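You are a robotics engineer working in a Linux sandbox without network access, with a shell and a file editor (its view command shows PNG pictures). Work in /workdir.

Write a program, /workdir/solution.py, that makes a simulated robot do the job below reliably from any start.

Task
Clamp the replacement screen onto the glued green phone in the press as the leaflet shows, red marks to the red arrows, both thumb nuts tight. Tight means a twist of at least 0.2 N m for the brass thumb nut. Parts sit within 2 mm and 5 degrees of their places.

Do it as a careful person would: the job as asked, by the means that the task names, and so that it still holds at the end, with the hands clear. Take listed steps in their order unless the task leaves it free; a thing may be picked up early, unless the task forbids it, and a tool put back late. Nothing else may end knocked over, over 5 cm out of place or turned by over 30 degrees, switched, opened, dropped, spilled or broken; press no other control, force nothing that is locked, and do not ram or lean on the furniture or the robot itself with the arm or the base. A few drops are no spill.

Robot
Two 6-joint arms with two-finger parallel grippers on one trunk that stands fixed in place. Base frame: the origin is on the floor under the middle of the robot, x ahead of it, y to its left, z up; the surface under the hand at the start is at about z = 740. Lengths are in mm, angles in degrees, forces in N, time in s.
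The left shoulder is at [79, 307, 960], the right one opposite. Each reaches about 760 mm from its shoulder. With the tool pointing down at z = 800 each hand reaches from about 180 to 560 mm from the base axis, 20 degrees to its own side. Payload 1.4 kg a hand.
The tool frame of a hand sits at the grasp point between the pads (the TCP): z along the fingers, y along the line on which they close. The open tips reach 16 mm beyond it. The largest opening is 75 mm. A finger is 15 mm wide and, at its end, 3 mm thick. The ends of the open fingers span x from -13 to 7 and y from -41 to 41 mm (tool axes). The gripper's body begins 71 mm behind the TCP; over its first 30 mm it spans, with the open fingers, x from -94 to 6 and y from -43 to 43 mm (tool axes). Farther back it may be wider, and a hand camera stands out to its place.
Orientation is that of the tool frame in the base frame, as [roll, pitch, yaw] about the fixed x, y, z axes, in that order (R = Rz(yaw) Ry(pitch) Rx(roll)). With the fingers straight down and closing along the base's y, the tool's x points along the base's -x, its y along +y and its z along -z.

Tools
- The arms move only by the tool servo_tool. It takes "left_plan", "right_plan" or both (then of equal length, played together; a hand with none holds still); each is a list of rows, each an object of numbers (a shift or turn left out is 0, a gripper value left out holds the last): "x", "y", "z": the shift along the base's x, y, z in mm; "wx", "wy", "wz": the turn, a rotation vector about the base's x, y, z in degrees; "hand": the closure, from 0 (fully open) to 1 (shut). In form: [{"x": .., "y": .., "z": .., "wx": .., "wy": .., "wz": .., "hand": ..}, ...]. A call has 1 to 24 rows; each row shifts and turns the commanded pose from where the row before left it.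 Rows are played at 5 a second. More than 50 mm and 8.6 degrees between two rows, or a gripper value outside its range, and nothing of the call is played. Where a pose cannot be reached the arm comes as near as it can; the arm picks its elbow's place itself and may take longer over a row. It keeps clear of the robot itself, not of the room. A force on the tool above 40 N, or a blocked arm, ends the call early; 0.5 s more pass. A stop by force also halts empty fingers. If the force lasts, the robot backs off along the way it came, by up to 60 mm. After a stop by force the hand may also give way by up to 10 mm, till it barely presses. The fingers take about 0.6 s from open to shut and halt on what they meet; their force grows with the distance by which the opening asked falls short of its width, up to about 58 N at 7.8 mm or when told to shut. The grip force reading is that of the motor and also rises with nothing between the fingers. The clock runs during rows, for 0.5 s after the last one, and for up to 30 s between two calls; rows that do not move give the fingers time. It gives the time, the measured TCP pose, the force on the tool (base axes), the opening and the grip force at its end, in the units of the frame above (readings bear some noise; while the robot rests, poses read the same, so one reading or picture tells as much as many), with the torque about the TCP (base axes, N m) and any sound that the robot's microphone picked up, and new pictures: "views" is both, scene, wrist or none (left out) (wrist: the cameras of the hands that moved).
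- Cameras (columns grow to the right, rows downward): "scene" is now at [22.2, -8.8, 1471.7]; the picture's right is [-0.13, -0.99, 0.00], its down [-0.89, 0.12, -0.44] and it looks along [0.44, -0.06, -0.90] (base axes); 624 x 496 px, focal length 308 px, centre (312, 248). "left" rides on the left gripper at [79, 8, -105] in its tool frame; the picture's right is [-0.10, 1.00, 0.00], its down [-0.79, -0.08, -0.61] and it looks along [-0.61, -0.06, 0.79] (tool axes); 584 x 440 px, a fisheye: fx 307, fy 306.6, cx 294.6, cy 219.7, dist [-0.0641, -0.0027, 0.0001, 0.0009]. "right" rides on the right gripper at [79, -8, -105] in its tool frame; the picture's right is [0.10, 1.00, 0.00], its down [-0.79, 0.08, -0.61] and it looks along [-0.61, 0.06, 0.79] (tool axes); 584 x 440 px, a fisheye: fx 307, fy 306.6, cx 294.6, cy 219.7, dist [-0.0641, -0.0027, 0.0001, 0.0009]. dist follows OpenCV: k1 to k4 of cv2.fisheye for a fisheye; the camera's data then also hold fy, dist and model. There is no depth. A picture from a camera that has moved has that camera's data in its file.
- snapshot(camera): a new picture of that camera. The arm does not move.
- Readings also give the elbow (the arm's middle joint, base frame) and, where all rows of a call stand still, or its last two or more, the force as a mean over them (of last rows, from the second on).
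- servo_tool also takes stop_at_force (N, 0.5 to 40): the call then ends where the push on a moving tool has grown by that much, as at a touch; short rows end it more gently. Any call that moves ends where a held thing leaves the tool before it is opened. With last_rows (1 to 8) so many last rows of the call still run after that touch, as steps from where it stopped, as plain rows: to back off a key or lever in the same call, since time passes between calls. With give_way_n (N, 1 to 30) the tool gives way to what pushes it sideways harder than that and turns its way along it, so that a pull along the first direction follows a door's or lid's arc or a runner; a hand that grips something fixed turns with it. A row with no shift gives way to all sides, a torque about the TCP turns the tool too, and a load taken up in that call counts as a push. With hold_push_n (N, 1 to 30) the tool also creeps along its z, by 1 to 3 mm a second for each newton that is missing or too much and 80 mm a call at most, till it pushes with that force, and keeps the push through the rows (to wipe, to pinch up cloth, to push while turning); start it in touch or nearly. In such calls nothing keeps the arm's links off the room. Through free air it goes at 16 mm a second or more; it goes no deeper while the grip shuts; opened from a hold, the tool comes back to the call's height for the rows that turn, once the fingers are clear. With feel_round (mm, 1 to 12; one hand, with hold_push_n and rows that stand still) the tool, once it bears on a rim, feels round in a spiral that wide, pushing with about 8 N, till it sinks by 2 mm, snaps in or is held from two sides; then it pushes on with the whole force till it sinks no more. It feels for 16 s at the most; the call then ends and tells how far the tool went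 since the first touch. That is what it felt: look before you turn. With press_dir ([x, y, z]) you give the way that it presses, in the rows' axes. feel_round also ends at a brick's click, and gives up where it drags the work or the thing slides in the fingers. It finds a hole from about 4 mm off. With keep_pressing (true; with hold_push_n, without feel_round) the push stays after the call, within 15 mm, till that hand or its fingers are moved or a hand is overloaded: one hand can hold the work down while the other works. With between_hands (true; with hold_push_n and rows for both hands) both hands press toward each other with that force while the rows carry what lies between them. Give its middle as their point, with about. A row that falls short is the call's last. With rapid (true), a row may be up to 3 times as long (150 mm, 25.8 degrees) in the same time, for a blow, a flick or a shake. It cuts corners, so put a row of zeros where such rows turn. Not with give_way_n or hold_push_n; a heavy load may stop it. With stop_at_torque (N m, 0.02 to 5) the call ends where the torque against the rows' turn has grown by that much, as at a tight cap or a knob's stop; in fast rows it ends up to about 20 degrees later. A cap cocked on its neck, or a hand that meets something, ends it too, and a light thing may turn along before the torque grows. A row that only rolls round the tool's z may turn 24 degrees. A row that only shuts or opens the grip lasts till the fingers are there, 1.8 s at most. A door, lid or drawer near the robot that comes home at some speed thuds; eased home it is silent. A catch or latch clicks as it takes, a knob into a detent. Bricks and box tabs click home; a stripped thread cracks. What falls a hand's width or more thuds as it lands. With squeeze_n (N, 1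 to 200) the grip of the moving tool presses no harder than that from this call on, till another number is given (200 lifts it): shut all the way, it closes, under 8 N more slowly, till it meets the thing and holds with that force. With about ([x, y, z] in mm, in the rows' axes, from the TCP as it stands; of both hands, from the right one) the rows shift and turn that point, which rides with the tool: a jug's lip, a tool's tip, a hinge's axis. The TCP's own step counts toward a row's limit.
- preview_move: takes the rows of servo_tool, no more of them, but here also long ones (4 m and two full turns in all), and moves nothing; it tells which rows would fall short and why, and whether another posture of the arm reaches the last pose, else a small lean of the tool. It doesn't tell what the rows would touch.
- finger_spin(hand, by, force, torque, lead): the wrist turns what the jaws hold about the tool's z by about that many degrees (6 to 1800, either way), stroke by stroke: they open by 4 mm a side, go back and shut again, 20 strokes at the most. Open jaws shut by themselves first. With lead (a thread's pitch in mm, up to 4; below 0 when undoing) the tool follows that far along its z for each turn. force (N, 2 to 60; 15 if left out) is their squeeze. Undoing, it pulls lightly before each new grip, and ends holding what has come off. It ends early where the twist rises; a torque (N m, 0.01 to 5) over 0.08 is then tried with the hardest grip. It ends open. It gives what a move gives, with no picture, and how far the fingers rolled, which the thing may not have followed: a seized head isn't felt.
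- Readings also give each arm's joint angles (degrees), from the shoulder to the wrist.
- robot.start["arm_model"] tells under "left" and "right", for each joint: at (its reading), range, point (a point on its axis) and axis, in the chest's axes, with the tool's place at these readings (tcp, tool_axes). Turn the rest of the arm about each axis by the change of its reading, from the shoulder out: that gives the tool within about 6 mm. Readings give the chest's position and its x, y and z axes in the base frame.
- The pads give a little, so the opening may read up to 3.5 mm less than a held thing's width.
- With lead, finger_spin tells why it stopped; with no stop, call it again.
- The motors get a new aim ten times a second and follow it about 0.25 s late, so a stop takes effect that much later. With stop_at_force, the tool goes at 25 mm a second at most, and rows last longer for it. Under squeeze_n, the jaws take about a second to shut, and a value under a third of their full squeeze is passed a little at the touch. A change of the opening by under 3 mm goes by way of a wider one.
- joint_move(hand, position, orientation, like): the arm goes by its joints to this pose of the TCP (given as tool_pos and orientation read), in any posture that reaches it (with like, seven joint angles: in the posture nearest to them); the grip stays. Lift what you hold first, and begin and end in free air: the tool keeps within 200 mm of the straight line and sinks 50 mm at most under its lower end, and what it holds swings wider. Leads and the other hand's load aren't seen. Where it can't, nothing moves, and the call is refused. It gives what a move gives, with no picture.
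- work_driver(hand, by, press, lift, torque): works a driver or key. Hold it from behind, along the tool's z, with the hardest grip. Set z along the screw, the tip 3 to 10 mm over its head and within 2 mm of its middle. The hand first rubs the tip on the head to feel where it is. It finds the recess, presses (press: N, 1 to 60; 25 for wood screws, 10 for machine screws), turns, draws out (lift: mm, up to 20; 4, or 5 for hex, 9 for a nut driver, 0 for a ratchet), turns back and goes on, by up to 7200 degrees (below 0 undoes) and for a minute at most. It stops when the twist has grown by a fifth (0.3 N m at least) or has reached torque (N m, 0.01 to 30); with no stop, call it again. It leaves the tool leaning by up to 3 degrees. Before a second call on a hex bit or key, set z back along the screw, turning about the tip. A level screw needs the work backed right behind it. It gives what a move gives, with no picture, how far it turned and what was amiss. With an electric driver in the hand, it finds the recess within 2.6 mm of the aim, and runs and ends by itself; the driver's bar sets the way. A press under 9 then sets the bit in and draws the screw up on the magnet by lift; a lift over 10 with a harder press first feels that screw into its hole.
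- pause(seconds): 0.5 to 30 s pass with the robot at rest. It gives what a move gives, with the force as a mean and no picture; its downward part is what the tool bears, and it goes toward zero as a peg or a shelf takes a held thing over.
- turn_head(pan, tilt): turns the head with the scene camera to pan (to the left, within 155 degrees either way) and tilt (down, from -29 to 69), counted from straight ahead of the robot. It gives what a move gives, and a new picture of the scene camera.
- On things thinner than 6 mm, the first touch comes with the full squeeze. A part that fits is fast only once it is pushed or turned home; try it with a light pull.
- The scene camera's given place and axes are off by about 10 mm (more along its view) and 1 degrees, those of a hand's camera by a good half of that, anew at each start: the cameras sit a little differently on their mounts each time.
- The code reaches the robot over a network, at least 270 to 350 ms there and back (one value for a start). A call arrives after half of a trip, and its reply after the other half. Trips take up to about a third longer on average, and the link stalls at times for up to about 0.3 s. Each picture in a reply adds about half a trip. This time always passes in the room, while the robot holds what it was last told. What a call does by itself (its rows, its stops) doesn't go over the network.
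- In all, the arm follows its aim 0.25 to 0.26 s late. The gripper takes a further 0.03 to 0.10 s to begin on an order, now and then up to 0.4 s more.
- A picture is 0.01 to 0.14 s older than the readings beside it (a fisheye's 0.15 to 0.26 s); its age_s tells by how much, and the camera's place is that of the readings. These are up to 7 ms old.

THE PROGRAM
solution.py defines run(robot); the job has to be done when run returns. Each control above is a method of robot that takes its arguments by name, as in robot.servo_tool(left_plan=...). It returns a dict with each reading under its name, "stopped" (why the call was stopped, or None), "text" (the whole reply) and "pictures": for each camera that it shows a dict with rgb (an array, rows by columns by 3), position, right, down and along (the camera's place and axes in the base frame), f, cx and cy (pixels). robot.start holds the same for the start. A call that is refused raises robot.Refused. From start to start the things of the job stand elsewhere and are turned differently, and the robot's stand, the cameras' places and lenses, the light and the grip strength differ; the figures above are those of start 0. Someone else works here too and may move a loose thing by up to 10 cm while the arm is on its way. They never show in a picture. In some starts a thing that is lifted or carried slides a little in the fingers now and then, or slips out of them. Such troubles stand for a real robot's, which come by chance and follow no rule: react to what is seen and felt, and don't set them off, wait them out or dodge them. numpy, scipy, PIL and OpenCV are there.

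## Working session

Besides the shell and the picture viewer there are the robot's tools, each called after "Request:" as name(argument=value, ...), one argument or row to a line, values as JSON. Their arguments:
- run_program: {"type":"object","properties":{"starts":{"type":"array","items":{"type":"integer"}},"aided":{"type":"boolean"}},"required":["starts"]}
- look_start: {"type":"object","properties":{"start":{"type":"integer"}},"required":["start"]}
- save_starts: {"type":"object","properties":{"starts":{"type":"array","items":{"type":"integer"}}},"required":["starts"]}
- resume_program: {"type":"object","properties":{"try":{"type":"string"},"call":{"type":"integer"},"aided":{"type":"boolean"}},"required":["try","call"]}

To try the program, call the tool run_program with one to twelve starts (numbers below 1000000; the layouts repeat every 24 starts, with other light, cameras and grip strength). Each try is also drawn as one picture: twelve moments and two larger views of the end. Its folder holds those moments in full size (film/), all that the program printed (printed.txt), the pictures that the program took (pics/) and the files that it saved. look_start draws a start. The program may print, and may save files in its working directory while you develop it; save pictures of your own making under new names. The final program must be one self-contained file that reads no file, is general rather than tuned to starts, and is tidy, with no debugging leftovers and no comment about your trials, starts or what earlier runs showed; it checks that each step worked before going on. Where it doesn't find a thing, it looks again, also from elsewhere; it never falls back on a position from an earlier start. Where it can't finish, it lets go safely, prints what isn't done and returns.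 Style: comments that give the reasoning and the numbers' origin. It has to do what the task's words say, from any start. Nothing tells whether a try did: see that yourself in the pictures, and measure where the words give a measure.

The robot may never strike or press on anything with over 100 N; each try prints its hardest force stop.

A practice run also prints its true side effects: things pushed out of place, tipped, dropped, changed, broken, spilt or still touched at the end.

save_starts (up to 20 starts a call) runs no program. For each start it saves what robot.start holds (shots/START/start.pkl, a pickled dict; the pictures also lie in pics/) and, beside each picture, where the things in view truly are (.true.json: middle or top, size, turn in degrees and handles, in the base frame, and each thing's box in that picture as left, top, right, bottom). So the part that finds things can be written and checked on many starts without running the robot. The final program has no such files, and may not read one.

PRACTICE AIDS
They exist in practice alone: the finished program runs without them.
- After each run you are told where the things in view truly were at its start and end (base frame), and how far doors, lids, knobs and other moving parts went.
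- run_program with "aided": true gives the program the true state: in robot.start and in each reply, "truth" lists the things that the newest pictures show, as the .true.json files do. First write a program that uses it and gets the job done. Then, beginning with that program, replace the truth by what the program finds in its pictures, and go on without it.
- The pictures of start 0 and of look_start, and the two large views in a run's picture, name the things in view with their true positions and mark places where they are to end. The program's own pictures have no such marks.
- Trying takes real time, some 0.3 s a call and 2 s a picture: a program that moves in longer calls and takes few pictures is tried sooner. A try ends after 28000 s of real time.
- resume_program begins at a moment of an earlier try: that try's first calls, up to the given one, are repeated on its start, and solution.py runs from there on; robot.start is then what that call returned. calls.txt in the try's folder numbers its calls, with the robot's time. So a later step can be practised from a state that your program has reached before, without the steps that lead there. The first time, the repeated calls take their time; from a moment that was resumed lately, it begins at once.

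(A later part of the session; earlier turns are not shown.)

```bash
cd /workdir && cat src/40_arm.py
```

```text
# ---------------------------------------------------------------- the arms
# Joints in this program's order: azimuth, shoulder, elbow, wrist pitch, wrist swing, roll.
# Link lengths and ranges are those of robot.start['arm_model'], the ranges less a margin.

UPPER_ARM, FOREARM, WRIST, HAND = 264.0, np.array([-60, 0, 245]), 74.0, np.array([44, 0, 166.3])
JOINT_LIMITS = np.array([140, 115, 165, 86.5, 80, 117])
FINGERTIP = np.array([1, 0, 15.4])      # middle of the flat tips, 11 mm long, in the tool frame
CLEAR = PRESS_TOP + STUD_TOP + 26       # a nut just set on stands 7 mm over its stud; the arm sags by 10
# Friction lets each joint trail its aim by about this much (degrees), going up and going down.
LAGS = np.array([(.2, .7, .3, .28, .38, .35), (-.2, -1.05, -.25, -.3, -.38, -.35)])
SCATTER = .12                           # degrees by which a joint that slips stops short or beyond
FOLD = np.array([0, -.49, 1, -.51, 0, 0])       # the bend of the elbow that moves the tool least


def pinch(place, depth, yaw, tilt=0.0, lean=0.0):
    """The tool pose in which the fingertips' lowest corner is `depth` under a pose's origin. With no
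    yaw the camera is on its -x side; tilt lowers the camera; lean raises one finger over the other."""
    middle = place @ shift(z=5.5 * np.sin(np.radians(tilt)) - depth)
    return middle @ turn('z', yaw) @ turn('x', lean) @ turn('y', 180 - tilt) @ shift(*-FINGERTIP)


def over(tool, height):
    return shift(z=height) @ tool


def aloft(tool):
    """A tool pose, raised so that the fingers and what they hold clear the studs."""
    return over(tool, max(0, CLEAR - carry(tool, FINGERTIP)[2]))


class Arm:
    """One arm. `joints` are the motors' readings; `offsets` is what the pictures say must be added
    to them to get the true posture; `anchor` shifts the result so that both arms and the scene camera
    agree on where the press is. Moves are queued as rows; Body.play sends them."""

    def __init__(self, name, start):
        self.name, self.side = name, 1 if name == 'left' else -1
        self.root, self.anchor = shift(60, 300 * self.side, start['chest position'][2]), np.eye(4)
        self.rows, self.droop = [], 0.0
        # The shape in the fingers, its pose in the tool frame, and the tool's pose as it was taken.
        self.load = self.held = self.taken_at = None
        # Six joint offsets (degrees) and x, y and yaw of the thing last watched, with their covariance.
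        self.belief, self.doubt, self.watched = np.zeros(9), np.diag([1, 1, 2, 4, 4, 4, 1, 1, 1.]), None
        self.aim = self.joints = self.last_learned = self.posture(start)
        self.read(start)
        self.mount = inv(self.tool) @ Picture(start['pictures'][name]).camera

    offsets = property(lambda self: self.belief[:6])
    lags = property(lambda self: LAGS + (0, self.droop, 0, 0, 0, 0))
    foot = property(lambda self: self.anchor @ self.root)
    tool = property(lambda self: self.true_tool(self.joints))
    tips = property(lambda self: self.tool @ shift(*FINGERTIP))
    camera = property(lambda self: self.tool @ self.mount)

    def posture(self, reply):
        a = reply[self.name + '_joint angles']
        q = np.array([-self.side * a[0], a[1], a[3], a[4], self.side * (90 - a[5]), -self.side * a[6]])
        # The angles come in tenths of a degree, nearly 1 mm at the tool; its place is read finer.
        rest = reply[self.name + '_tool_pos'] - self.tool_at(q)[:3, 3]
        return q + np.linalg.pinv(self.levers(q)) @ rest

    def read(self, reply):
        q = self.posture(reply)
        # The readings scatter by up to 0.8 mm at the tool, which on a stretched arm is a degree of
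        # FOLD. Within that, the elbow is taken to be where its aim and its friction leave it.
        likely, most = np.clip(self.joints, *self.aim - self.lags), .8 / np.linalg.norm(self.levers(q) @ FOLD)
        self.joints = self.goal = q + .8 * np.clip((likely - q)[2], -most, most) * FOLD
        self.opening = reply[self.name + '_gripper_width']
        self.force, self.torque = np.array(reply[self.name + '_force']), np.array(reply[self.name + '_torque'])

    def note_droop(self):
        """In free air the shoulder trails by one of its two lags; the weight that it bears shifts both."""
        excess = min((self.aim - self.joints - self.lags)[:, 1], key=abs)
        self.droop = np.clip(self.droop + .6 * excess, -.7, .7)

    def tool_at(self, q):
        return (self.root @ turn('z', q[0]) @ shift(20) @ turn('y', q[1]) @ shift(z=UPPER_ARM)
                @ turn('y', q[2]) @ shift(*FOREARM) @ turn('y', q[3]) @ shift(z=WRIST)
                @ turn('x', q[4]) @ turn('z', q[5]) @ shift(*HAND))

    def levers(self, q):
        """How far each joint shifts the tool, in mm a degree."""
        return slopes_of(lambda q: self.tool_at(q)[:3, 3], q)

    def lowered(self, q, by):
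        """The posture in which the shoulder alone has lowered the tool by so many mm."""
        return q - (0, by / self.levers(q)[2, 1], 0, 0, 0, 0)

    def true_tool(self, q):
        return self.anchor @ self.tool_at(q + self.offsets)

    def solve(self, tool):
        """The readings at which the tool truly has this pose, and the arm's length to spare (mm)."""
        hand = inv(self.foot) @ tool @ shift(*-HAND)
        azimuth = np.degrees(np.arctan2(hand[1, 3], hand[0, 3]))
        hand = shift(-20) @ turn('z', -azimuth) @ hand
        pitch, swing = np.degrees([np.arctan2(hand[0, 2], hand[2, 2]) % (2 * np.pi), np.arcsin(-hand[1, 2])])
        roll = yaw_of(turn('x', -swing) @ turn('y', -pitch) @ hand)
        out, _, up = hand[:3, 3] - turn('y', pitch)[:3, 2] * WRIST
        span, forearm = np.hypot(out, up), np.linalg.norm(FOREARM)
        # The elbow is never quite straightened: what is too far is only pointed at.
        bend = np.arccos(np.clip((span ** 2 - UPPER_ARM ** 2 - forearm ** 2) / (2 * UPPER_ARM * forearm), -1, .988))
        shoulder = np.degrees(np.arctan2(out, up) - np.arctan2(np.sin(bend), UPPER_ARM / forearm + np.cos(bend)))
        elbow = np.degrees(bend - np.arctan2(FOREARM[0], FOREARM[2]))
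        q = np.array([azimuth, shoulder, elbow, pitch - shoulder - elbow, swing, roll])
        return q - self.offsets, UPPER_ARM + forearm - span

    def reaches(self, *tools, margin=4):
        """Whether the hand gets to all these poses and over them, with so many mm of arm to spare."""
        postures = map(self.solve, [*tools, *map(aloft, tools)])
        return all(spare > margin and (np.abs(q) < JOINT_LIMITS).all() for q, spare in postures)

    def bearing(self, place):
        return direction(self.foot, place)

    def go(self, tool, pace=1.0):
        """Queues a move by the joints. pace: the share of the longest row that is allowed."""
        goal, spare = self.solve(tool)
        if spare < -15 or (np.abs(goal) > JOINT_LIMITS + 6).any():
            raise Trouble(f'the {self.name} hand cannot reach {tool[:3, 3].round()}')
        return self.go_joints(np.clip(goal, -JOINT_LIMITS, JOINT_LIMITS), pace)

    def rise(self):
        """Straight up, gently at first."""
        tool = self.true_tool(self.goal)
        if carry(tool, FINGERTIP)[2] < CLEAR - 14:
            self.go(over(tool, 12), .2)
        return self.go(aloft(tool))

    def travel(self, tool):
        """Up, across and down to a pose; with a load at half pace, so that it is never flung."""
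        self.rise().go(aloft(tool), .5 if self.load else .99)
        return self.go(tool, .3) if carry(tool, FINGERTIP)[2] < CLEAR else self

    def go_joints(self, goal, pace=1.0):
        # Each joint is aimed beyond its goal by its lag. In small moves one that has stuck with
        # more than that keeps some of the excess, and one that is to stay keeps what it has.
        gap, lag, (up, down) = goal - self.goal, self.aim - self.goal, self.lags
        if np.abs(gap).max() > 3:
            lag = np.clip(lag, down, up)
        lag = np.select([gap > .02, gap < -.02], [np.clip(lag, up, up + LAGS[0]), np.clip(lag, down + LAGS[1], down)], lag)
        self.goal = goal
        return self.aim_at(np.clip(goal + lag, -JOINT_LIMITS - .8, JOINT_LIMITS + .8), pace)

    def aim_at(self, aim, pace):
        for count in itertools.count(1):
            ahead = np.linspace(1, 0, count + 1) ** (1 if pace >= 1 else 1.7)   # slow moves ease out
            tools = [self.tool_at(aim + share * (self.aim - aim)) for share in ahead]
            steps = np.array([np.r_[b[:3, 3] - a[:3, 3], to_step(b @ inv(a))[3:]] for a, b in zip(tools, tools[1:])])
            if (np.linalg.norm(steps.reshape(-1, 2, 3), axis=2) < np.array([49, 8.5]) * pace).all():
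                break
        self.rows += [dict(zip(('x', 'y', 'z', 'wx', 'wy', 'wz'), step.tolist())) for step in steps]
        self.aim = aim
        return self

    def slacken(self):
        """Takes back what the aim lies beyond the arm's place; else any jolt makes it slip there."""
        return self.aim_at(self.joints + self.lags.mean(0), .3)

    def sink(self, by):
        """Lowers the tool by the shoulder alone. The other joints are eased, so that friction holds them."""
        goal = self.lowered(self.joints, by)
        self.goal, aim = goal, np.where(goal == self.joints, (self.aim + goal) / 2, goal + self.lags[0])
        return self.aim_at(aim, .07)

    def wait(self, rows=1):
        self.rows += [{} for _ in range(rows)]
        return self

    def open_to(self, width, rows=1):
        """Queues an opening (mm) and so many rows for the fingers to get there."""
        self.rows.append({'hand': float(np.clip(1 - width / 75, 0, 1))})
        return self.wait(rows - 1)

    def grips(self, width):
        """Whether shut fingers have halted on a thing that wide; the pads give by up to 3.5 mm."""
        return width - 3.5 < self.opening < width + 3

    def covers(self):
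        """The fingers and the gripper's body, as point clouds in the camera's frame."""
        finger = np.r_[finger_shape(self.opening).points[:64], [(-55, self.opening / 2, -67)]]
        body = np.array(outline(box(-94, 6, -50, 50), 'dark', -66, spacing=10))[:, :3]
        return [carry(inv(self.mount), cloud)
                for cloud in (finger, finger * (1, -1, 1), np.r_[body, body - (0, 0, 50)])]

    def find_mount(self, picture):
        """The camera sits some millimetres off its given place; its view of the fingers tells where."""
        fingers, given = finger_shape(self.opening), inv(self.mount)
        into_tool = step_map(self.mount)
        spread = into_tool @ np.diag(np.square([4, 4, 10, .3, .3, .3])) @ into_tool.T
        fits = [picture.fit(fingers, shift(x, y, z) @ given, given, spread, reaches=(10, 6, 3, 2))
                for x in (-8, 0, 8) for y in (-8, 0, 8) for z in (-14, 0, 14)]
        best = max(fits, key=lambda fit: fit.hits)
        return picture.fit(fingers, best.seen, given, spread)

    def learn(self, shape, fit, height):
        """A Kalman step: a thing at rest lies level at a known height and stays where it is."""
        def miss(belief):
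            seen = self.tool_at(self.joints + belief[:6]) @ self.mount @ fit.seen
            return to_step(inv(flat(*belief[6:8], height, belief[8])) @ seen)

        # The links bend with the posture: about 0.3 degrees between far ones.
        travel = np.linalg.norm((self.joints - self.last_learned) * (.3, 1, 1, 1, 1, .3))
        self.doubt[:6, :6] += np.eye(6) * min(travel / 60, 1) * .3 ** 2
        self.last_learned = self.joints
        for anew in (shape is not self.watched, True):
            belief, doubt = self.belief.copy(), self.doubt.copy()
            if anew:
                where = inv(self.anchor) @ self.camera @ fit.seen
                belief[6:] = *where[:2, 3], yaw_of(where)
                doubt[6:], doubt[:, 6:] = 0, 0
                doubt[6:, 6:] = np.eye(3) * 1e4
            slopes, off = slopes_of(miss, belief), miss(belief)
            # Noise: half a pixel on the edges, 0.08 degrees of play in the gears, and the sizes' errors.
            noise = (np.linalg.inv(fit.information * 4 + np.eye(6) * 1e-4)
                     + slopes[:, :6] @ slopes[:, :6].T * .08 ** 2 + np.diag(np.square([.3, .3, .5, .3, .3, .15])))
            weight = np.linalg.inv(slopes @ doubt @ slopes.T + noise)
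            if off @ weight @ off < 30:     # else the thing has moved, or is not lying as thought
                gain = doubt @ slopes.T @ weight
                self.belief, self.doubt, self.watched = belief - gain @ off, doubt - gain @ slopes @ doubt, shape
                return


class Body:
    """The robot: sends the arms' rows and keeps their readings up to date."""

    def __init__(self, robot):
        self.robot = robot
        self.arms = self.left, self.right = Arm('left', robot.start), Arm('right', robot.start)

    def take(self, reply):
        for arm in self.arms:
            arm.read(reply)
        return reply

    def play(self, **options):
        """Plays what is queued, both arms at once."""
        count = max(len(arm.rows) for arm in self.arms)
        plans = {arm: arm.wait(count - len(arm.rows)).rows for arm in self.arms if arm.rows}
        for arm in plans:
            arm.rows = []
        for first in range(0, count, 24):
            rows = {arm.name + '_plan': plan[first:first + 24] for arm, plan in plans.items()}
            reply = self.take(self.robot.servo_tool(**rows, **options))
            if reply['stopped'] or 'out of reach' in reply['text']:
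                self.retake_aims()
                raise Trouble(f"a move ended early ({reply['stopped'] or 'out of reach'})")

    def retake_aims(self):
        """Rows count from the commanded poses, which a stop leaves unknown; joint_move sets them anew."""
        for arm in self.arms:
            arm.aim, tool = arm.joints, arm.tool_at(arm.joints)
            angles = Rotation.from_matrix(tool[:3, :3]).as_euler('xyz', degrees=True)
            try:
                self.take(self.robot.joint_move(hand=arm.name, position=tool[:3, 3].tolist(), orientation=angles.tolist()))
            except self.robot.Refused:
                pass    # the reading is within a few millimetres of it, which settle makes up for

    def nudge(self, arm, error):
        """Queues one correction, unless all is within its limit. error: a posture's errors over their limits."""
        arm.note_droop()
        now, slopes = error(arm.joints), slopes_of(error, arm.joints)
        if np.abs(now).max() < 1:
            return False

        def plan(used):     # each joint that moves adds its scatter, so as few as will do are moved
            moved = slopes * used
            step = np.linalg.solve(moved.T @ moved + .05 * np.eye(6), moved.T @ now)
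            rest = now - moved @ step
            return (max(np.abs(rest).max(), .75), rest @ rest + np.square(moved * SCATTER).sum()), step

        step = min((plan(used) for used in itertools.product((0, 1), repeat=6) if any(used)), key=lambda plan: plan[0])[1]
        arm.go_joints(arm.joints - step)
        return True

    def settle(self, arm, tool, sideways=1.5, height=1.5, tries=6):
        """Corrects the aim, in free air, till the fingertips are within so many mm of a pose's.
        Tells whether they have come to within twice that."""
        def error(q):       # a turn about the vertical counts by what it does 60 mm away, a tilt by 30
            now = arm.true_tool(q)
            off = np.r_[carry(now, FINGERTIP) - carry(tool, FINGERTIP), to_step(now @ inv(tool))[3:]]
            return off / (sideways, sideways, height, 2 * height, 2 * height, sideways)

        self.play()
        while tries and self.nudge(arm, error):
            arm.wait()
            self.play()
            tries -= 1
        return np.abs(error(arm.joints)).max() < 2

    def shut(self, squeeze, *arms):
        for arm in arms:
            arm.slacken().open_to(0, 3)
        self.play(squeeze_n=squeeze)

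    def bear_down(self, arm, **options):
        """Lets the robot lower the tool till it pushes with 3 N; the soft wrist yields to more."""
        plan = {arm.name + '_plan': [{}] * 12}
        self.take(self.robot.servo_tool(**plan, hold_push_n=3, press_dir=[0, 0, -1], **options))
        arm.aim = arm.joints

    def picture(self, camera):
        return Picture(self.robot.snapshot(camera=camera)['pictures'][camera])
```

```bash
cd /workdir && cat src/30_vision.py src/50_job.py
```

```text
# ---------------------------------------------------------------- pictures

class Fit:
    """A thing's pose in a camera's frame, how sure it is, and how well the edges agree."""

    def __init__(self, seen, information, hits, visible):
        self.seen, self.information, self.hits = seen, information, hits
        self.share = hits / max(visible, 1)


class Picture:
    def __init__(self, shot):
        self.rgb = shot['rgb'].astype('f4')
        axes = np.array([shot['right'], shot['down'], shot['along']]).T
        self.camera = pose(shot['position'], Rotation.from_matrix(axes).as_matrix())
        self.focal = np.array([shot['f'], shot.get('fy', shot['f'])])
        self.centre = np.array([shot['cx'], shot['cy']])
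        self.dist = shot.get('dist')
        # The lens blurs light, not grey values: only with the gamma undone does an edge stay put.
        self.light = 255 * (self.rgb / 255) ** 2.2
        self.hidden = np.ones(self.rgb.shape[:2], 'u1')
        self.hidden[3:-3, 3:-3] = 0
        if self.dist is not None:       # a fisheye's picture ends 300 px from its centre
            rows, columns = np.indices(self.hidden.shape)
            self.hidden[np.hypot(columns - self.centre[0], rows - self.centre[1]) > 300] = 1

    def pixels(self, points):
        """Where points given in the camera's frame lie in the picture."""
        if self.dist is None:
            return points[..., :2] / np.maximum(points[..., 2:], 1) * self.focal + self.centre
        radius = np.linalg.norm(points[..., :2], axis=-1, keepdims=True) + 1e-9
        angle = np.arctan2(radius, points[..., 2:])
        bent = angle * np.polyval([*self.dist[::-1], 1], angle ** 2)
        return points[..., :2] / radius * bent * self.focal + self.centre

    @staticmethod
    def sample(image, pixels, how=cv2.INTER_LINEAR):
        return cv2.remap(image, pixels.astype('f4'), None, how, borderMode=cv2.BORDER_REPLICATE)

    def mask(self, covers):
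        """The pixels that are lost to the picture's border or to bodies (point clouds) in the way."""
        hidden = np.zeros_like(self.hidden)
        for points in covers:
            cv2.fillConvexPoly(hidden, cv2.convexHull(self.pixels(points).round().astype('i4')), 1)
        return cv2.dilate(hidden, np.ones((5, 5), 'u1')) | self.hidden

    def edges_of(self, shape, seen):
        """A shape's edges for this view: a wall that faces the camera shows its foot as well."""
        foot = shape.points - shape.wall[:, None] * (0, 0, 1)
        facing = ((inv(seen)[:3, 3] - shape.points) * np.cross(shape.along, (0, 0, 1))).sum(1) > 0
        top_px, normal = self.normals(seen, shape.points, shape.along)
        wall_px = facing * np.abs(((self.pixels(carry(seen, foot)) - top_px) * normal).sum(1))
        # The two edges of a wall under 3 px wide blur into one, about halfway down.
        blurred = (wall_px > 0) & (wall_px < 3)
        top = np.where(blurred[:, None], (shape.points + foot) / 2, shape.points)
        both = wall_px >= 3
        weight = np.where(blurred, 1 / (1 + wall_px ** 2), np.where(both, .5, 1))
        mirrored = both & (shape.mix == BRASS)      # nothing sure parts a brass wall from its top
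        return (np.r_[top, foot[both]], np.r_[shape.along, shape.along[both]],
                np.r_[shape.mix, shape.mix[both]], np.r_[weight * ~mirrored, weight[both]])

    def normals(self, seen, points, along):
        px = self.pixels(carry(seen, points))
        d = self.pixels(carry(seen, points + .1 * along)) - px
        return px, d[:, ::-1] * (-1, 1) / (np.linalg.norm(d, axis=1, keepdims=True) + 1e-9)

    def find_edges(self, px, normal, mix, reach):
        """Along each outward normal, the offset (px) of the nearest strong step, and if there is one."""
        ticks = np.arange(-reach - 3, reach + 3.1, .5)
        line = px[:, None] + ticks[None, :, None] * normal[:, None]
        sideways = (normal[:, ::-1] * (-1, 1))[:, None]
        grey, light = np.zeros((2, len(px), len(ticks)))
        for m in set(mix):
            for aside in (-1, 0, 1):    # three lines side by side average the grain away
                spots = (line + aside * sideways)[mix == m]
                grey[mix == m] += mixed(self.sample(self.rgb, spots, cv2.INTER_CUBIC), m) / 3
                light[mix == m] += mixed(self.sample(self.rgb if m >= BRASS else self.light, spots, cv2.INTER_CUBIC), m)
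        glare = (mix == GLASS) & (grey[:, 0] < -200)        # where black glass mirrors a lamp
        grey[glare], light[glare] = -grey[glare], -light[glare]
        fall = grey[:, 4:-8] - grey[:, 8:-4]
        best = np.argmax(fall * np.exp(-.5 * (ticks[6:-6] / reach) ** 2), 1)
        rows = np.arange(len(px))
        near = best[:, None] + 6 + np.arange(-4, 5)
        slope = light[rows[:, None], near - 1] - light[rows[:, None], near + 1]
        slope = np.maximum(slope - .4 * slope.max(1, keepdims=True), 1e-9)
        found = (fall[rows, best] > 4) & (best > 0) & (best < fall.shape[1] - 1)
        return (slope * ticks[near]).sum(1) / slope.sum(1), found

    def fit(self, shape, start, expected, spread, covers=(), reaches=(6, 4, 3, 2, 2)):
        """Draws a shape's edges onto the picture's. spread: covariance of a step from `expected`."""
        hidden, prior, seen = self.mask(covers), np.linalg.inv(spread), start
        for reach in reaches:
            points, along, mix, weight = self.edges_of(shape, seen)
            px, normal = self.normals(seen, points, along)
            visible = self.sample(hidden, px[None], cv2.INTER_NEAREST)[0] == 0
            offset, found = self.find_edges(px, normal, mix, reach)
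            found &= visible
            slopes = np.array([((self.pixels(carry(seen @ from_step(step), points)) - px) * normal).sum(1)
                               for step in np.eye(6) * .01]).T / .01
            strayed, step = to_step(inv(expected) @ seen), np.zeros(6)
            for scale in np.geomspace(reach, reach / 5, 5):     # outliers lose their say by and by
                say = found * weight / (1 + ((offset - slopes @ step) / scale) ** 2)
                information = slopes.T @ (slopes * say[:, None])
                step = np.linalg.solve(information + prior, slopes.T @ (say * offset) - prior @ strayed)
            seen = seen @ from_step(step)
        hit = found & (np.abs(offset - slopes @ step) < np.where(mix == BRASS, 1.6, .8))    # hues bleed
        return Fit(seen, information, weight[hit].sum(), weight[visible].sum())

    def from_above(self, plane, half_x, half_y, cell, covers=()):
        """The picture laid flat on a plane (given in the camera's frame); columns run along its x."""
        x, y = np.meshgrid(np.arange(-half_x, half_x, cell), np.arange(-half_y, half_y, cell))
        px = self.pixels(carry(plane, np.dstack([x, y, 0 * x])))
        return (self.sample(self.rgb, px, cv2.INTER_CUBIC),
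                self.sample(self.mask(covers), px, cv2.INTER_NEAREST) == 0)

    def search(self, shape, plane, reach, yaws, cell, scales=(1,), covers=()):
        """Slides a shape's edges over a plane. Gives the best score (0 to 1) and its pose."""
        spots = {yaw: shadow(carry(turn('z', yaw), shape.points), inv(plane)[:3, 3]) for yaw in yaws}
        size = int(np.abs(list(spots.values())).max() * max(scales) / cell) + 2
        half = (np.ceil(np.array(reach) / cell) + size) * cell
        image, visible = self.from_above(plane, *half, cell, covers)
        used, slopes = sorted(set(shape.mix)), []
        for m in used:
            dy, dx = np.gradient(cv2.GaussianBlur(mixed(image, m), (0, 0), 1))
            # Above some 3 grey values a cell only the edge's direction counts, so the light doesn't.
            slopes += [(d * visible / np.sqrt(dx ** 2 + dy ** 2 + 9)).astype('f4') for d in (dx, dy)]
        layer = 2 * np.searchsorted(used, shape.mix)
        best = (-1, plane)
        for scale in scales:
            for yaw in yaws:
                column, row = (spots[yaw] * scale / cell + size).round().astype(int).T
                inward = carry(turn('z', yaw + 90), shape.along)
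                pattern = np.zeros((len(slopes), 2 * size + 1, 2 * size + 1), 'f4')
                np.add.at(pattern, (layer, row, column), inward[:, 0])
                np.add.at(pattern, (layer + 1, row, column), inward[:, 1])
                scores = sum(cv2.matchTemplate(s, p, cv2.TM_CCORR) for s, p in zip(slopes, pattern))
                _, score, _, where = cv2.minMaxLoc(scores / len(layer))
                if score > best[0]:
                    seen = plane @ flat(*((np.array(where) + size) * cell - half), 0, yaw)
                    seen[:3, 3] /= scale        # what looks larger is nearer
                    best = (score, seen)
        return best

    def nut_spots(self, plane, reach, covers=()):
        """Scores and poses of nut-sized discs that are yellower or brighter than all around them."""
        cell = 1.5
        image, visible = self.from_above(plane, *reach, cell, covers)
        red, green, blue = cv2.split(cv2.GaussianBlur(image, (0, 0), 2 / cell))
        looks = np.dstack([np.maximum(green - blue, 0) * 200 / (red + 30), np.minimum(red, green) * .6])

        def shifted(by):
            return np.roll(looks, np.round(by / cell).astype(int), (0, 1))

        steps = [np.maximum(shifted(8 * way) - shifted(21 * way), 0).sum(2) for way in circle(0, 0, 1)]
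        hole = np.min([shifted(7 * way)[..., 1] for way in circle(0, 0, 1, 6)], 0) - looks[..., 1]
        # The leaflet shows nuts too, but on paper that is paler than the table.
        hue, light = np.median(looks[visible], 0)
        paper = cv2.blur(((looks[..., 0] < .6 * hue) & (looks[..., 1] > light)).astype('f4'), (60, 60))
        scores = (np.sort(steps, 0)[:3].mean(0) + np.clip(hole, -15, 15)) * (visible & (red >= blue) & (paper < .25))
        peaks = np.argwhere((scores == cv2.dilate(scores, np.ones((25, 25)))) & (scores > 20))
        return sorted([(scores[tuple(peak)], plane @ shift(*(peak[::-1] * cell - reach))) for peak in peaks],
                      key=lambda spot: -spot[0])

# ---------------------------------------------------------------- finding and handling things

# Per part: the board it waits on and how far up that board (mm); its top over the press's when in
# place; how far it slides down brackets or studs; how far the fingertips reach down its side; the
# height over its place at which it is let go, which keeps the fingertips off the part below
# and nearly 4 mm over the glue; the squeeze (N).
Part = namedtuple('Part', 'board row top guide depth gap squeeze')
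PARTS = {PHONE: Part(GREY_BOARD, -46, 7, 4, 5.5, .5, 30),
         SCREEN: Part(GREY_BOARD, 50, 7.5, 0, 3.8, 7, 20),
         PAD: Part(BLACK_BOARD, -4, 13, 0, 4.6, 1, 20),
         PLATE: Part(BLACK_BOARD, 84, PLATE_TOP, STUD_TOP - 13, 6.3, 3.5, 40)}
NUT_DEPTH = NUT_HEAD - 1                # of the fingertips, down a nut's knurled head
NUT_SLIDE = 9.0                         # of a nut down its stud, before the thread takes
NUT_LEAD = 1.0                          # of the M6 thread, per turn
FREE = (10, 10, 10, 4, 4, 4)            # how far (mm, degrees) a fit may stray when nothing is known,
LYING = (10, 10, .3, .4, .4, 4)         # when the thing's plane is known,
LOOSE_NUT = (10, 10, 1.5, .4, .4, 4)    # for a nut far from where the arm has learned its posture,
UPRIGHT = (10, 10, .1, .1, .1, .1)      # for a stud,
GRIPPED = (6, .15, 6, 3, 8, 3)          # and when it sits between the pads


class Bench(Body):
    """Knows where things are, and picks them up and sets them down."""

    def __init__(self, robot):
        super().__init__(robot)
        self.places = {}                # the last known pose of the press, the boards and the parts
        self.nuts = []                  # the poses of the nuts that lie loose
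        self.stack = {}                 # the parts in the press, with their poses in its frame
        self.on_stud = {}               # per arm whose stud has its nut: the degrees that it has been turned
        self.homes = {}                 # where the press or a board stood before it was drawn near
        self.fumbled = 0                # how many nuts have been taken up and not set down as planned
        self.misses = []                # the shapes on which the fingers have failed to shut
        self.setbacks = 0               # after each, first looks are taken from another place

    def park(self, *arms):
        """Beside the boards, where the scene camera sees past the arms."""
        for arm in arms:
            spot = arm.anchor @ shift(250, 470 * arm.side, 880)
            arm.rise().go(pinch(spot, 0, arm.bearing(spot))).wait()

    def stud(self, arm):
        """The top of the stud on an arm's side."""
        studs = [self.places[PRESS] @ shift(x, 0, STUD_TOP) for x in (-STUD_X, STUD_X)]
        return shift(*max(studs, key=lambda stud: stud[1, 3] * arm.side)[:3, 3])

    def nut_top(self, arm):
        """How far the nut on an arm's stud stands over that stud."""
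        return max(-NUT_SLIDE - self.on_stud[arm] / 360 * NUT_LEAD, PLATE_TOP - STUD_TOP) + NUT_HEIGHT

    def other(self, arm):
        return self.left if arm is self.right else self.right

    def arm_for(self, place):
        return min(self.arms, key=lambda arm: apart(arm.foot, place))

    def ground(self, place):
        """The height of the table, or of what covers it there."""
        tops = [(shape, self.places[shape]) for shape in (GREY_BOARD, BLACK_BOARD, PRESS)]
        tops += [(shape, self.places[PRESS] @ seat) for shape, seat in self.stack.items()]
        return max([top[2, 3] for shape, top in tops if outside(hull_of(shape.at(top)), place) < 4], default=TABLE)

    def survey(self):
        """Finds all that lies loose with the scene camera, from other head poses if need be."""
        for pan, tilt in np.roll([(0, 58), (-12, 54), (12, 62)], -self.setbacks, 0).tolist():
            picture = Picture(self.take(self.robot.turn_head(pan=pan, tilt=tilt))['pictures']['scene'])
            missing = self.find_things(picture)
            if not missing:
                return
        raise Trouble(f'the {missing.name} is nowhere to be seen')

    def find_things(self, picture):
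        """Notes the places of the things in a scene picture; gives the first that isn't there."""
        camera = picture.camera

        def find(shape, middle, height, reach, least):
            plane = inv(camera) @ shift(*middle[:2, 3], height)
            pattern = self.press_seen_from(camera, True) if shape is PRESS else shape
            rough = [picture.search(pattern, plane, reach, (yaw - 5, yaw, yaw + 5), 2.5) for yaw in range(0, 360, 15)]
            fine = [picture.search(pattern, seen, (8, 8), range(-3, 4), 1.5, (.97, .985, 1, 1.015, 1.03))
                    for _, seen in sorted(rough, key=lambda hit: hit[0])[-6:]]
            score, seen = max(fine, key=lambda hit: hit[0])
            seen[:3, 3] *= (height - camera[2, 3]) / (camera[2, :3] @ seen[:3, 3])
            where = level(camera @ seen, height)
            if shape not in (PRESS, PHONE, SCREEN) and where[1, 0] > 0:     # both ends are alike
                where = where @ turn('z', 180)
            if shape is PRESS and self.stack and where[:2, 0] @ middle[:2, 0] < 0:      # its arrows may be hidden
                where = where @ turn('z', 180)
            if score > least:
                self.places[shape] = where
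            return score > least

        if not find(PRESS, self.places.get(PRESS, shift(500)), PRESS_TOP, (160, 160) if self.stack else (280, 400), .25):
            return PRESS
        loose = [shape for shape in PARTS if shape not in self.stack]
        for shape in loose:
            # A part that is needed later may lie hidden under one that has slipped out of the fingers.
            if not find(shape, shift(500), RIB_TOP + shape.height, (280, 600), .25):
                if shape is loose[0] or shape not in self.places:
                    return shape
        for shape in (PHONE, PAD):
            board = PARTS[shape].board
            if not find(board, self.places.get(board, self.places[shape]), BOARD_TOP, (130, 130), .4):
                return board
        covers = [shape.at(inv(camera) @ self.places[shape]) for shape in loose]
        covers += [NUT.at(inv(camera) @ over(self.stud(arm), self.nut_top(arm))) for arm in self.on_stud]
        spots = [camera @ seen for _, seen in picture.nut_spots(inv(camera) @ shift(500, 0, TABLE + 13), (320, 600), covers)]
        spots = [spot for spot in spots if apart(self.arm_for(spot).foot, spot) < 740 and abs(spot[1, 3]) < 580]
        self.nuts = []
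        for spot in spots[:2 - len(self.on_stud)]:      # it lies on the highest thing in its line of sight
            tops = np.array([PRESS_TOP + PLATE_TOP, PRESS_TOP, BOARD_TOP, TABLE]) + NUT_HEIGHT
            places = [shift(*on_plane(shift(z=top - 2), camera, spot), top) for top in tops]
            self.nuts.append(next(nut for nut in places if self.ground(nut) > nut[2, 3] - NUT_HEIGHT - 2))
        return NUT if len(self.nuts) + len(self.on_stud) < 2 else None

    def vantage(self, arm, tool):
        """The pose for a first look at a thing, varied with each setback."""
        varied = tool @ shift(*[(0, 0, 0), (10, 20, -10), (10, -20, -10), (20, 0, -25)][self.setbacks % 4])
        return aloft(varied if arm.reaches(varied) else tool)

    def look(self, arm):
        """Plays what is queued and takes the hand's picture, once the arm has come to rest."""
        if arm.rows:
            arm.wait()
        self.play()
        return self.picture(arm.name)

    def see(self, arm, picture, shape, guess, reach=6, stray=FREE, covers=()):
        """Fits a thing that lies within `reach` mm of the guess in a hand's picture."""
        covers = arm.covers() + [carry(inv(arm.camera), cloud) for cloud in covers]
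        expected, wide, metal = inv(arm.camera) @ guess, reach > 10, shape in (NUT, NUT_TOP, STUD)
        yaws = (0,) if metal else np.arange(-12, 13, 3) if wide else (-3, -1.5, 0, 1.5, 3)
        pattern = nut_silhouette(np.eye(4), inv(expected)[:3, 3]) if shape is NUT else shape

        def search(*scales):
            return picture.search(pattern, expected, (reach, reach), yaws, 1.5 if wide else .8, scales, covers)[1]

        def best(starts, passes):
            return max((picture.fit(shape, start, expected if stray is GRIPPED else start, np.diag(np.square(stray)), covers, reaches)
                        for start in starts for reaches in passes), key=lambda fit: fit.hits)

        starts = [search(1)]
        if wide and stray is FREE:      # it may lie higher, lower or aslant
            starts += [search(.92, .96), search(1.04, 1.08, 1.14)]
            starts += [starts[0] @ turn(axis, by) for axis in 'xy' for by in (-12, 12)]
        fit = best(starts, [(5, 4, 3, 2, 2)] + [(10, 7, 5, 4, 3, 2, 2)] * wide)
        if shape in (PAD, PLATE):       # the two edges of the near wall look alike, and may have been mixed up
            fit = best([fit.seen @ shift(x) for x in (0, -2, 2)], [(2, 2, 2)])
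        self.note(arm, picture, shape, guess, fit, 0)  #DEV
        if fit.share < (.4 if metal or PLATE in self.stack else .55) or fit.hits < min(.15 * len(shape.points), 20):
            raise Trouble(f'the {shape.name} is not where it was expected')
        return fit

    def press_seen_from(self, camera, with_plate):
        """The press, less the edges that the parts in it hide. The plate helps to find it, but has play."""
        if not self.stack:
            return PRESS
        eye = (inv(self.places[PRESS]) @ camera)[:3, 3]
        areas = [hull_of(shadow(shape.at(seat), eye)) for shape, seat in self.stack.items()]
        samples = PRESS.samples[[all(outside(area, shift(*spot)) > 1.2 for area in areas) for spot in shadow(PRESS.points, eye)]]
        if with_plate and PLATE in self.stack:
            samples = np.r_[samples, np.c_[carry(self.stack[PLATE], PLATE.points), PLATE.samples[:, 3:]]]
        return Shape(PRESS.name, PRESS.rim, PRESS.height, samples)

    def see_press(self, arm, picture, reach=6):
        """Gives the press's pose. An arm's own idea of a place is off by up to 15 mm, so it is tied to it."""
        press = self.places[PRESS]
        covers = [arm.load.at(arm.tool @ arm.held)] if arm.load else []
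        covers += [NUT.at(over(self.stud(side), self.nut_top(side))) for side in self.on_stud if reach <= 10]
        fit = self.see(arm, picture, self.press_seen_from(arm.camera, reach > 10), press, reach, covers=covers)
        if reach <= 10 or PLATE not in self.stack:
            arm.learn(PRESS, fit, PRESS_TOP)
        seen = arm.camera @ fit.seen
        arm.anchor = shift(*-on_plane(shift(*press[:3, 3]), arm.camera, seen)) @ arm.anchor
        self.places[PRESS] = flat(*press[:3, 3], yaw_of(seen))
        return self.see_press(arm, picture) if reach > 10 and self.stack else arm.camera @ fit.seen

    def see_part(self, arm, picture, shape, guess, reach):
        """The pose of a loose part. One that lies flat on its ribs also tells the arm its posture."""
        fit = self.see(arm, picture, shape, guess, reach)
        where = arm.camera @ fit.seen
        if abs(where[2, 3] - shape.height - RIB_TOP) < 4 and tilt_of(where) < 3 and self.ground(where) == BOARD_TOP:
            arm.learn(shape, fit, RIB_TOP + shape.height)
            return level(arm.camera @ fit.seen)
        return level(where) if tilt_of(where) < 2 else where

    def see_nut(self, arm, picture, guess, reach, shape=NUT):
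        guess = flat(*guess[:3, 3], direction(arm.camera, guess))
        fit = self.see(arm, picture, shape, guess, reach, LOOSE_NUT if shape is NUT else LYING)
        return shift(*(arm.camera @ fit.seen)[:3, 3])

    def see_load(self, arm, picture, reach=6):
        """Measures how the held thing sits in the fingers."""
        guess = arm.tool @ shift(y=-arm.held[1, 3]) @ arm.held
        # A nut is too small to show its distance.
        shape, stray = (NUT_TOP, LYING) if arm.load is NUT else (arm.load, GRIPPED)
        arm.held = arm.mount @ self.see(arm, picture, shape, guess, reach, stray).seen

    def grasp(self, arm, tool, shape, where, squeeze):
        """Closes the fingers on a thing, from just above it, and lifts it."""
        if not self.settle(arm.go(tool, .15).wait(), tool, 2, .9, 12):
            self.misses.append(shape)
            raise Trouble(f'the fingers do not get round the {shape.name}')
        self.shut(squeeze, arm)
        if not arm.grips(shape.width):
            self.misses.append(shape)
            raise Trouble(f'the fingers shut to {arm.opening:.0f} mm, not on the {shape.name}')
        arm.load, arm.held, arm.taken_at = shape, inv(arm.tool) @ where, tool
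        arm.rise()

    def let_go(self, arm):
        arm.slacken().open_to(arm.opening + 25, 3).rise()
        arm.load = None

    def depth_on(self, shape, where):
        """On the stack the fingertips have to stay 2 mm over the phone, which is wider than the pad."""
        on_stack = shape is PAD and self.ground(where) > PRESS_TOP
        return PARTS[shape].depth - 1.1 * on_stack

    def grip_on(self, arm, shape, where, tilt):
        """A tool pose across a part's middle, camera to the arm's own side; None if out of reach."""
        options = itertools.product((0, 3, -3, 6, -6, 9, -9, 12, -12), (0, 1.5, -1.5, 3, -3))
        for twist, lean in sorted(options, key=lambda option: abs(option[0]) + 3 * abs(option[1])):
            tool = pinch(where, self.depth_on(shape, where), 90 - 90 * arm.side + twist, tilt, lean)
            if arm.reaches(tool):
                return tool

    def reach_out(self, arm, depth, *places):
        """The least outward tilt with which a hand gets to all these places."""
        for tilt in range(0, 52, 3):
            if arm.reaches(*[pinch(place, depth, arm.bearing(place), tilt) for place in places], margin=10 - tilt / 12):
                return tilt
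        return np.inf

    def find_nut(self, arm, nut, tilt=0, twists=(0, 45, -45, 90, -90)):
        """Brings the open hand over a loose nut, turned by the first of these angles that leaves room
        for the fingers and tilted by at least that much. Gives the nut's pose, so turned, and the tilt."""
        def crowding(twist):
            fingers = [nut @ turn('z', arm.bearing(nut) + twist) @ shift(y=aside) for aside in (-26, 26)]
            return not arm.reaches(pinch(nut, NUT_DEPTH, arm.bearing(nut) + twist, tilt)), max(nut[2, 3] - NUT_HEAD, *map(self.ground, fingers))

        where, twist = nut, min(twists, key=crowding)
        arm.open_to(45)
        for above, reach in ((60, 45), (18, 8)):
            tilt = max(tilt, self.nut_tilt(arm, where))
            tool = over(pinch(where, NUT_DEPTH, arm.bearing(where) + twist, tilt), above)
            arm.travel(self.vantage(arm, tool)) if reach > 10 else arm.go(tool, .5)
            where = self.see_nut(arm, self.look(arm), level(where, nut[2, 3]), reach)
        return where @ turn('z', arm.bearing(where) + twist), tilt

    def nut_tilt(self, arm, *places):
        tilt = self.reach_out(arm, NUT_DEPTH, *places)
        if tilt == np.inf:
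            raise Trouble('a nut lies out of reach')
        return tilt

    def pick_nut(self, arm, nut, tilt, depth=NUT_DEPTH):
        where, tilt = self.find_nut(arm, nut, tilt)
        self.fumbled += 1
        # Tilted fingers touch with their near corner, which has to come abreast of the nut's middle.
        self.grasp(arm, pinch(where @ shift(5 * np.sin(np.radians(tilt))), depth, 0, tilt), NUT, where, 50)
        self.nuts = [other for other in self.nuts if other is not nut]

    def set_down(self, arm, tool):
        """Lays the held thing on the table, a board or its ribs."""
        self.settle(arm.travel(over(tool, 12)).go(over(tool, .5), .1).wait(), over(tool, .5), 3, 1.5, 3)
        self.let_go(arm)
        self.play()

    def shelve_nut(self, nut):
        """Moves a nut to the free front of a board, well away from the press. Gives its new pose."""
        boards = [self.places[board] for board in [BLACK_BOARD] + [GREY_BOARD] * (SCREEN in self.stack)]
        board = min(boards, key=lambda board: apart(self.arm_for(board).foot, nut))
        arm, others = self.arm_for(board), [other for other in self.nuts if other is not nut]
        spots = [shift(*carry(board, (x, -78, NUT_HEIGHT))) for x in (-65, 0, 65)]
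        spot = max(spots, key=lambda spot: (all(apart(spot, other) > 50 for other in others), apart(spot, self.places[PRESS])))
        if apart(nut, spot) < 15:
            return nut
        self.park(self.other(arm))
        self.play()
        # This deep the fingers also get hold of the head of a nut that lies hub up.
        self.pick_nut(arm, nut, self.nut_tilt(arm, spot), NUT_HEIGHT - 4 if self.fumbled else NUT_DEPTH)
        self.set_down(arm, self.holding_nut_at(arm, spot))
        self.fumbled -= 1
        self.nuts.append(spot)
        return spot

    def holding_nut_at(self, arm, place):
        """The tool pose that brings the held nut to a place and points away from the arm's foot."""
        return place @ turn('z', arm.bearing(place) - yaw_of(inv(arm.held)) - 180) @ inv(arm.held)

    def clear_way(self, *clouds):
        """Takes the loose nuts out of the area that these point clouds span."""
        for nut in list(self.nuts):
            if self.ground(nut) == TABLE and outside(hull_of(*clouds), nut) < NUT_RADIUS + 12:
                self.shelve_nut(nut)

    def drag(self, arms, move):
        """Shifts what these hands grip, and lets go. Gives the shift that was made."""
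        starts, way = {arm: arm.tool for arm in arms}, move[:2, 3]
        asked = made = np.zeros(2)
        # A hand that trails far, or has to push with twice what the loaded press takes, has met something.
        while (way - made) @ way > 3 * np.linalg.norm(way) and np.linalg.norm(asked - made) < 55:
            asked = asked + (way - made) * min(.6, 9 / np.linalg.norm(way - made))
            for arm in arms:
                aim = arm.solve(shift(*asked) @ starts[arm])[0]
                aim[3:5] += (arm.aim - arm.joints)[3:5]     # the wrist yields by 5 mm a newton, which is made up for
                arm.aim_at(np.clip(aim, -JOINT_LIMITS, JOINT_LIMITS), 1)
            self.play()
            made = np.mean([(arm.tool - starts[arm])[:2, 3] for arm in arms], 0)
            print('drag', way, asked, made, [arm.force for arm in arms], [round((arm.tool - starts[arm])[2, 3]) for arm in arms])  #DEV
            if max(np.linalg.norm(arm.force[:2]) for arm in arms) > 22:
                break
        for arm in arms:        # unloaded first, or the hands would jump when they open
            arm.slacken().wait()
        self.play()
        made = np.mean([(arm.tool - starts[arm])[:2, 3] for arm in arms], 0)
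        for arm in arms:
            arm.slacken().open_to(45, 3).rise()
        self.play()
        return shift(*made)
```

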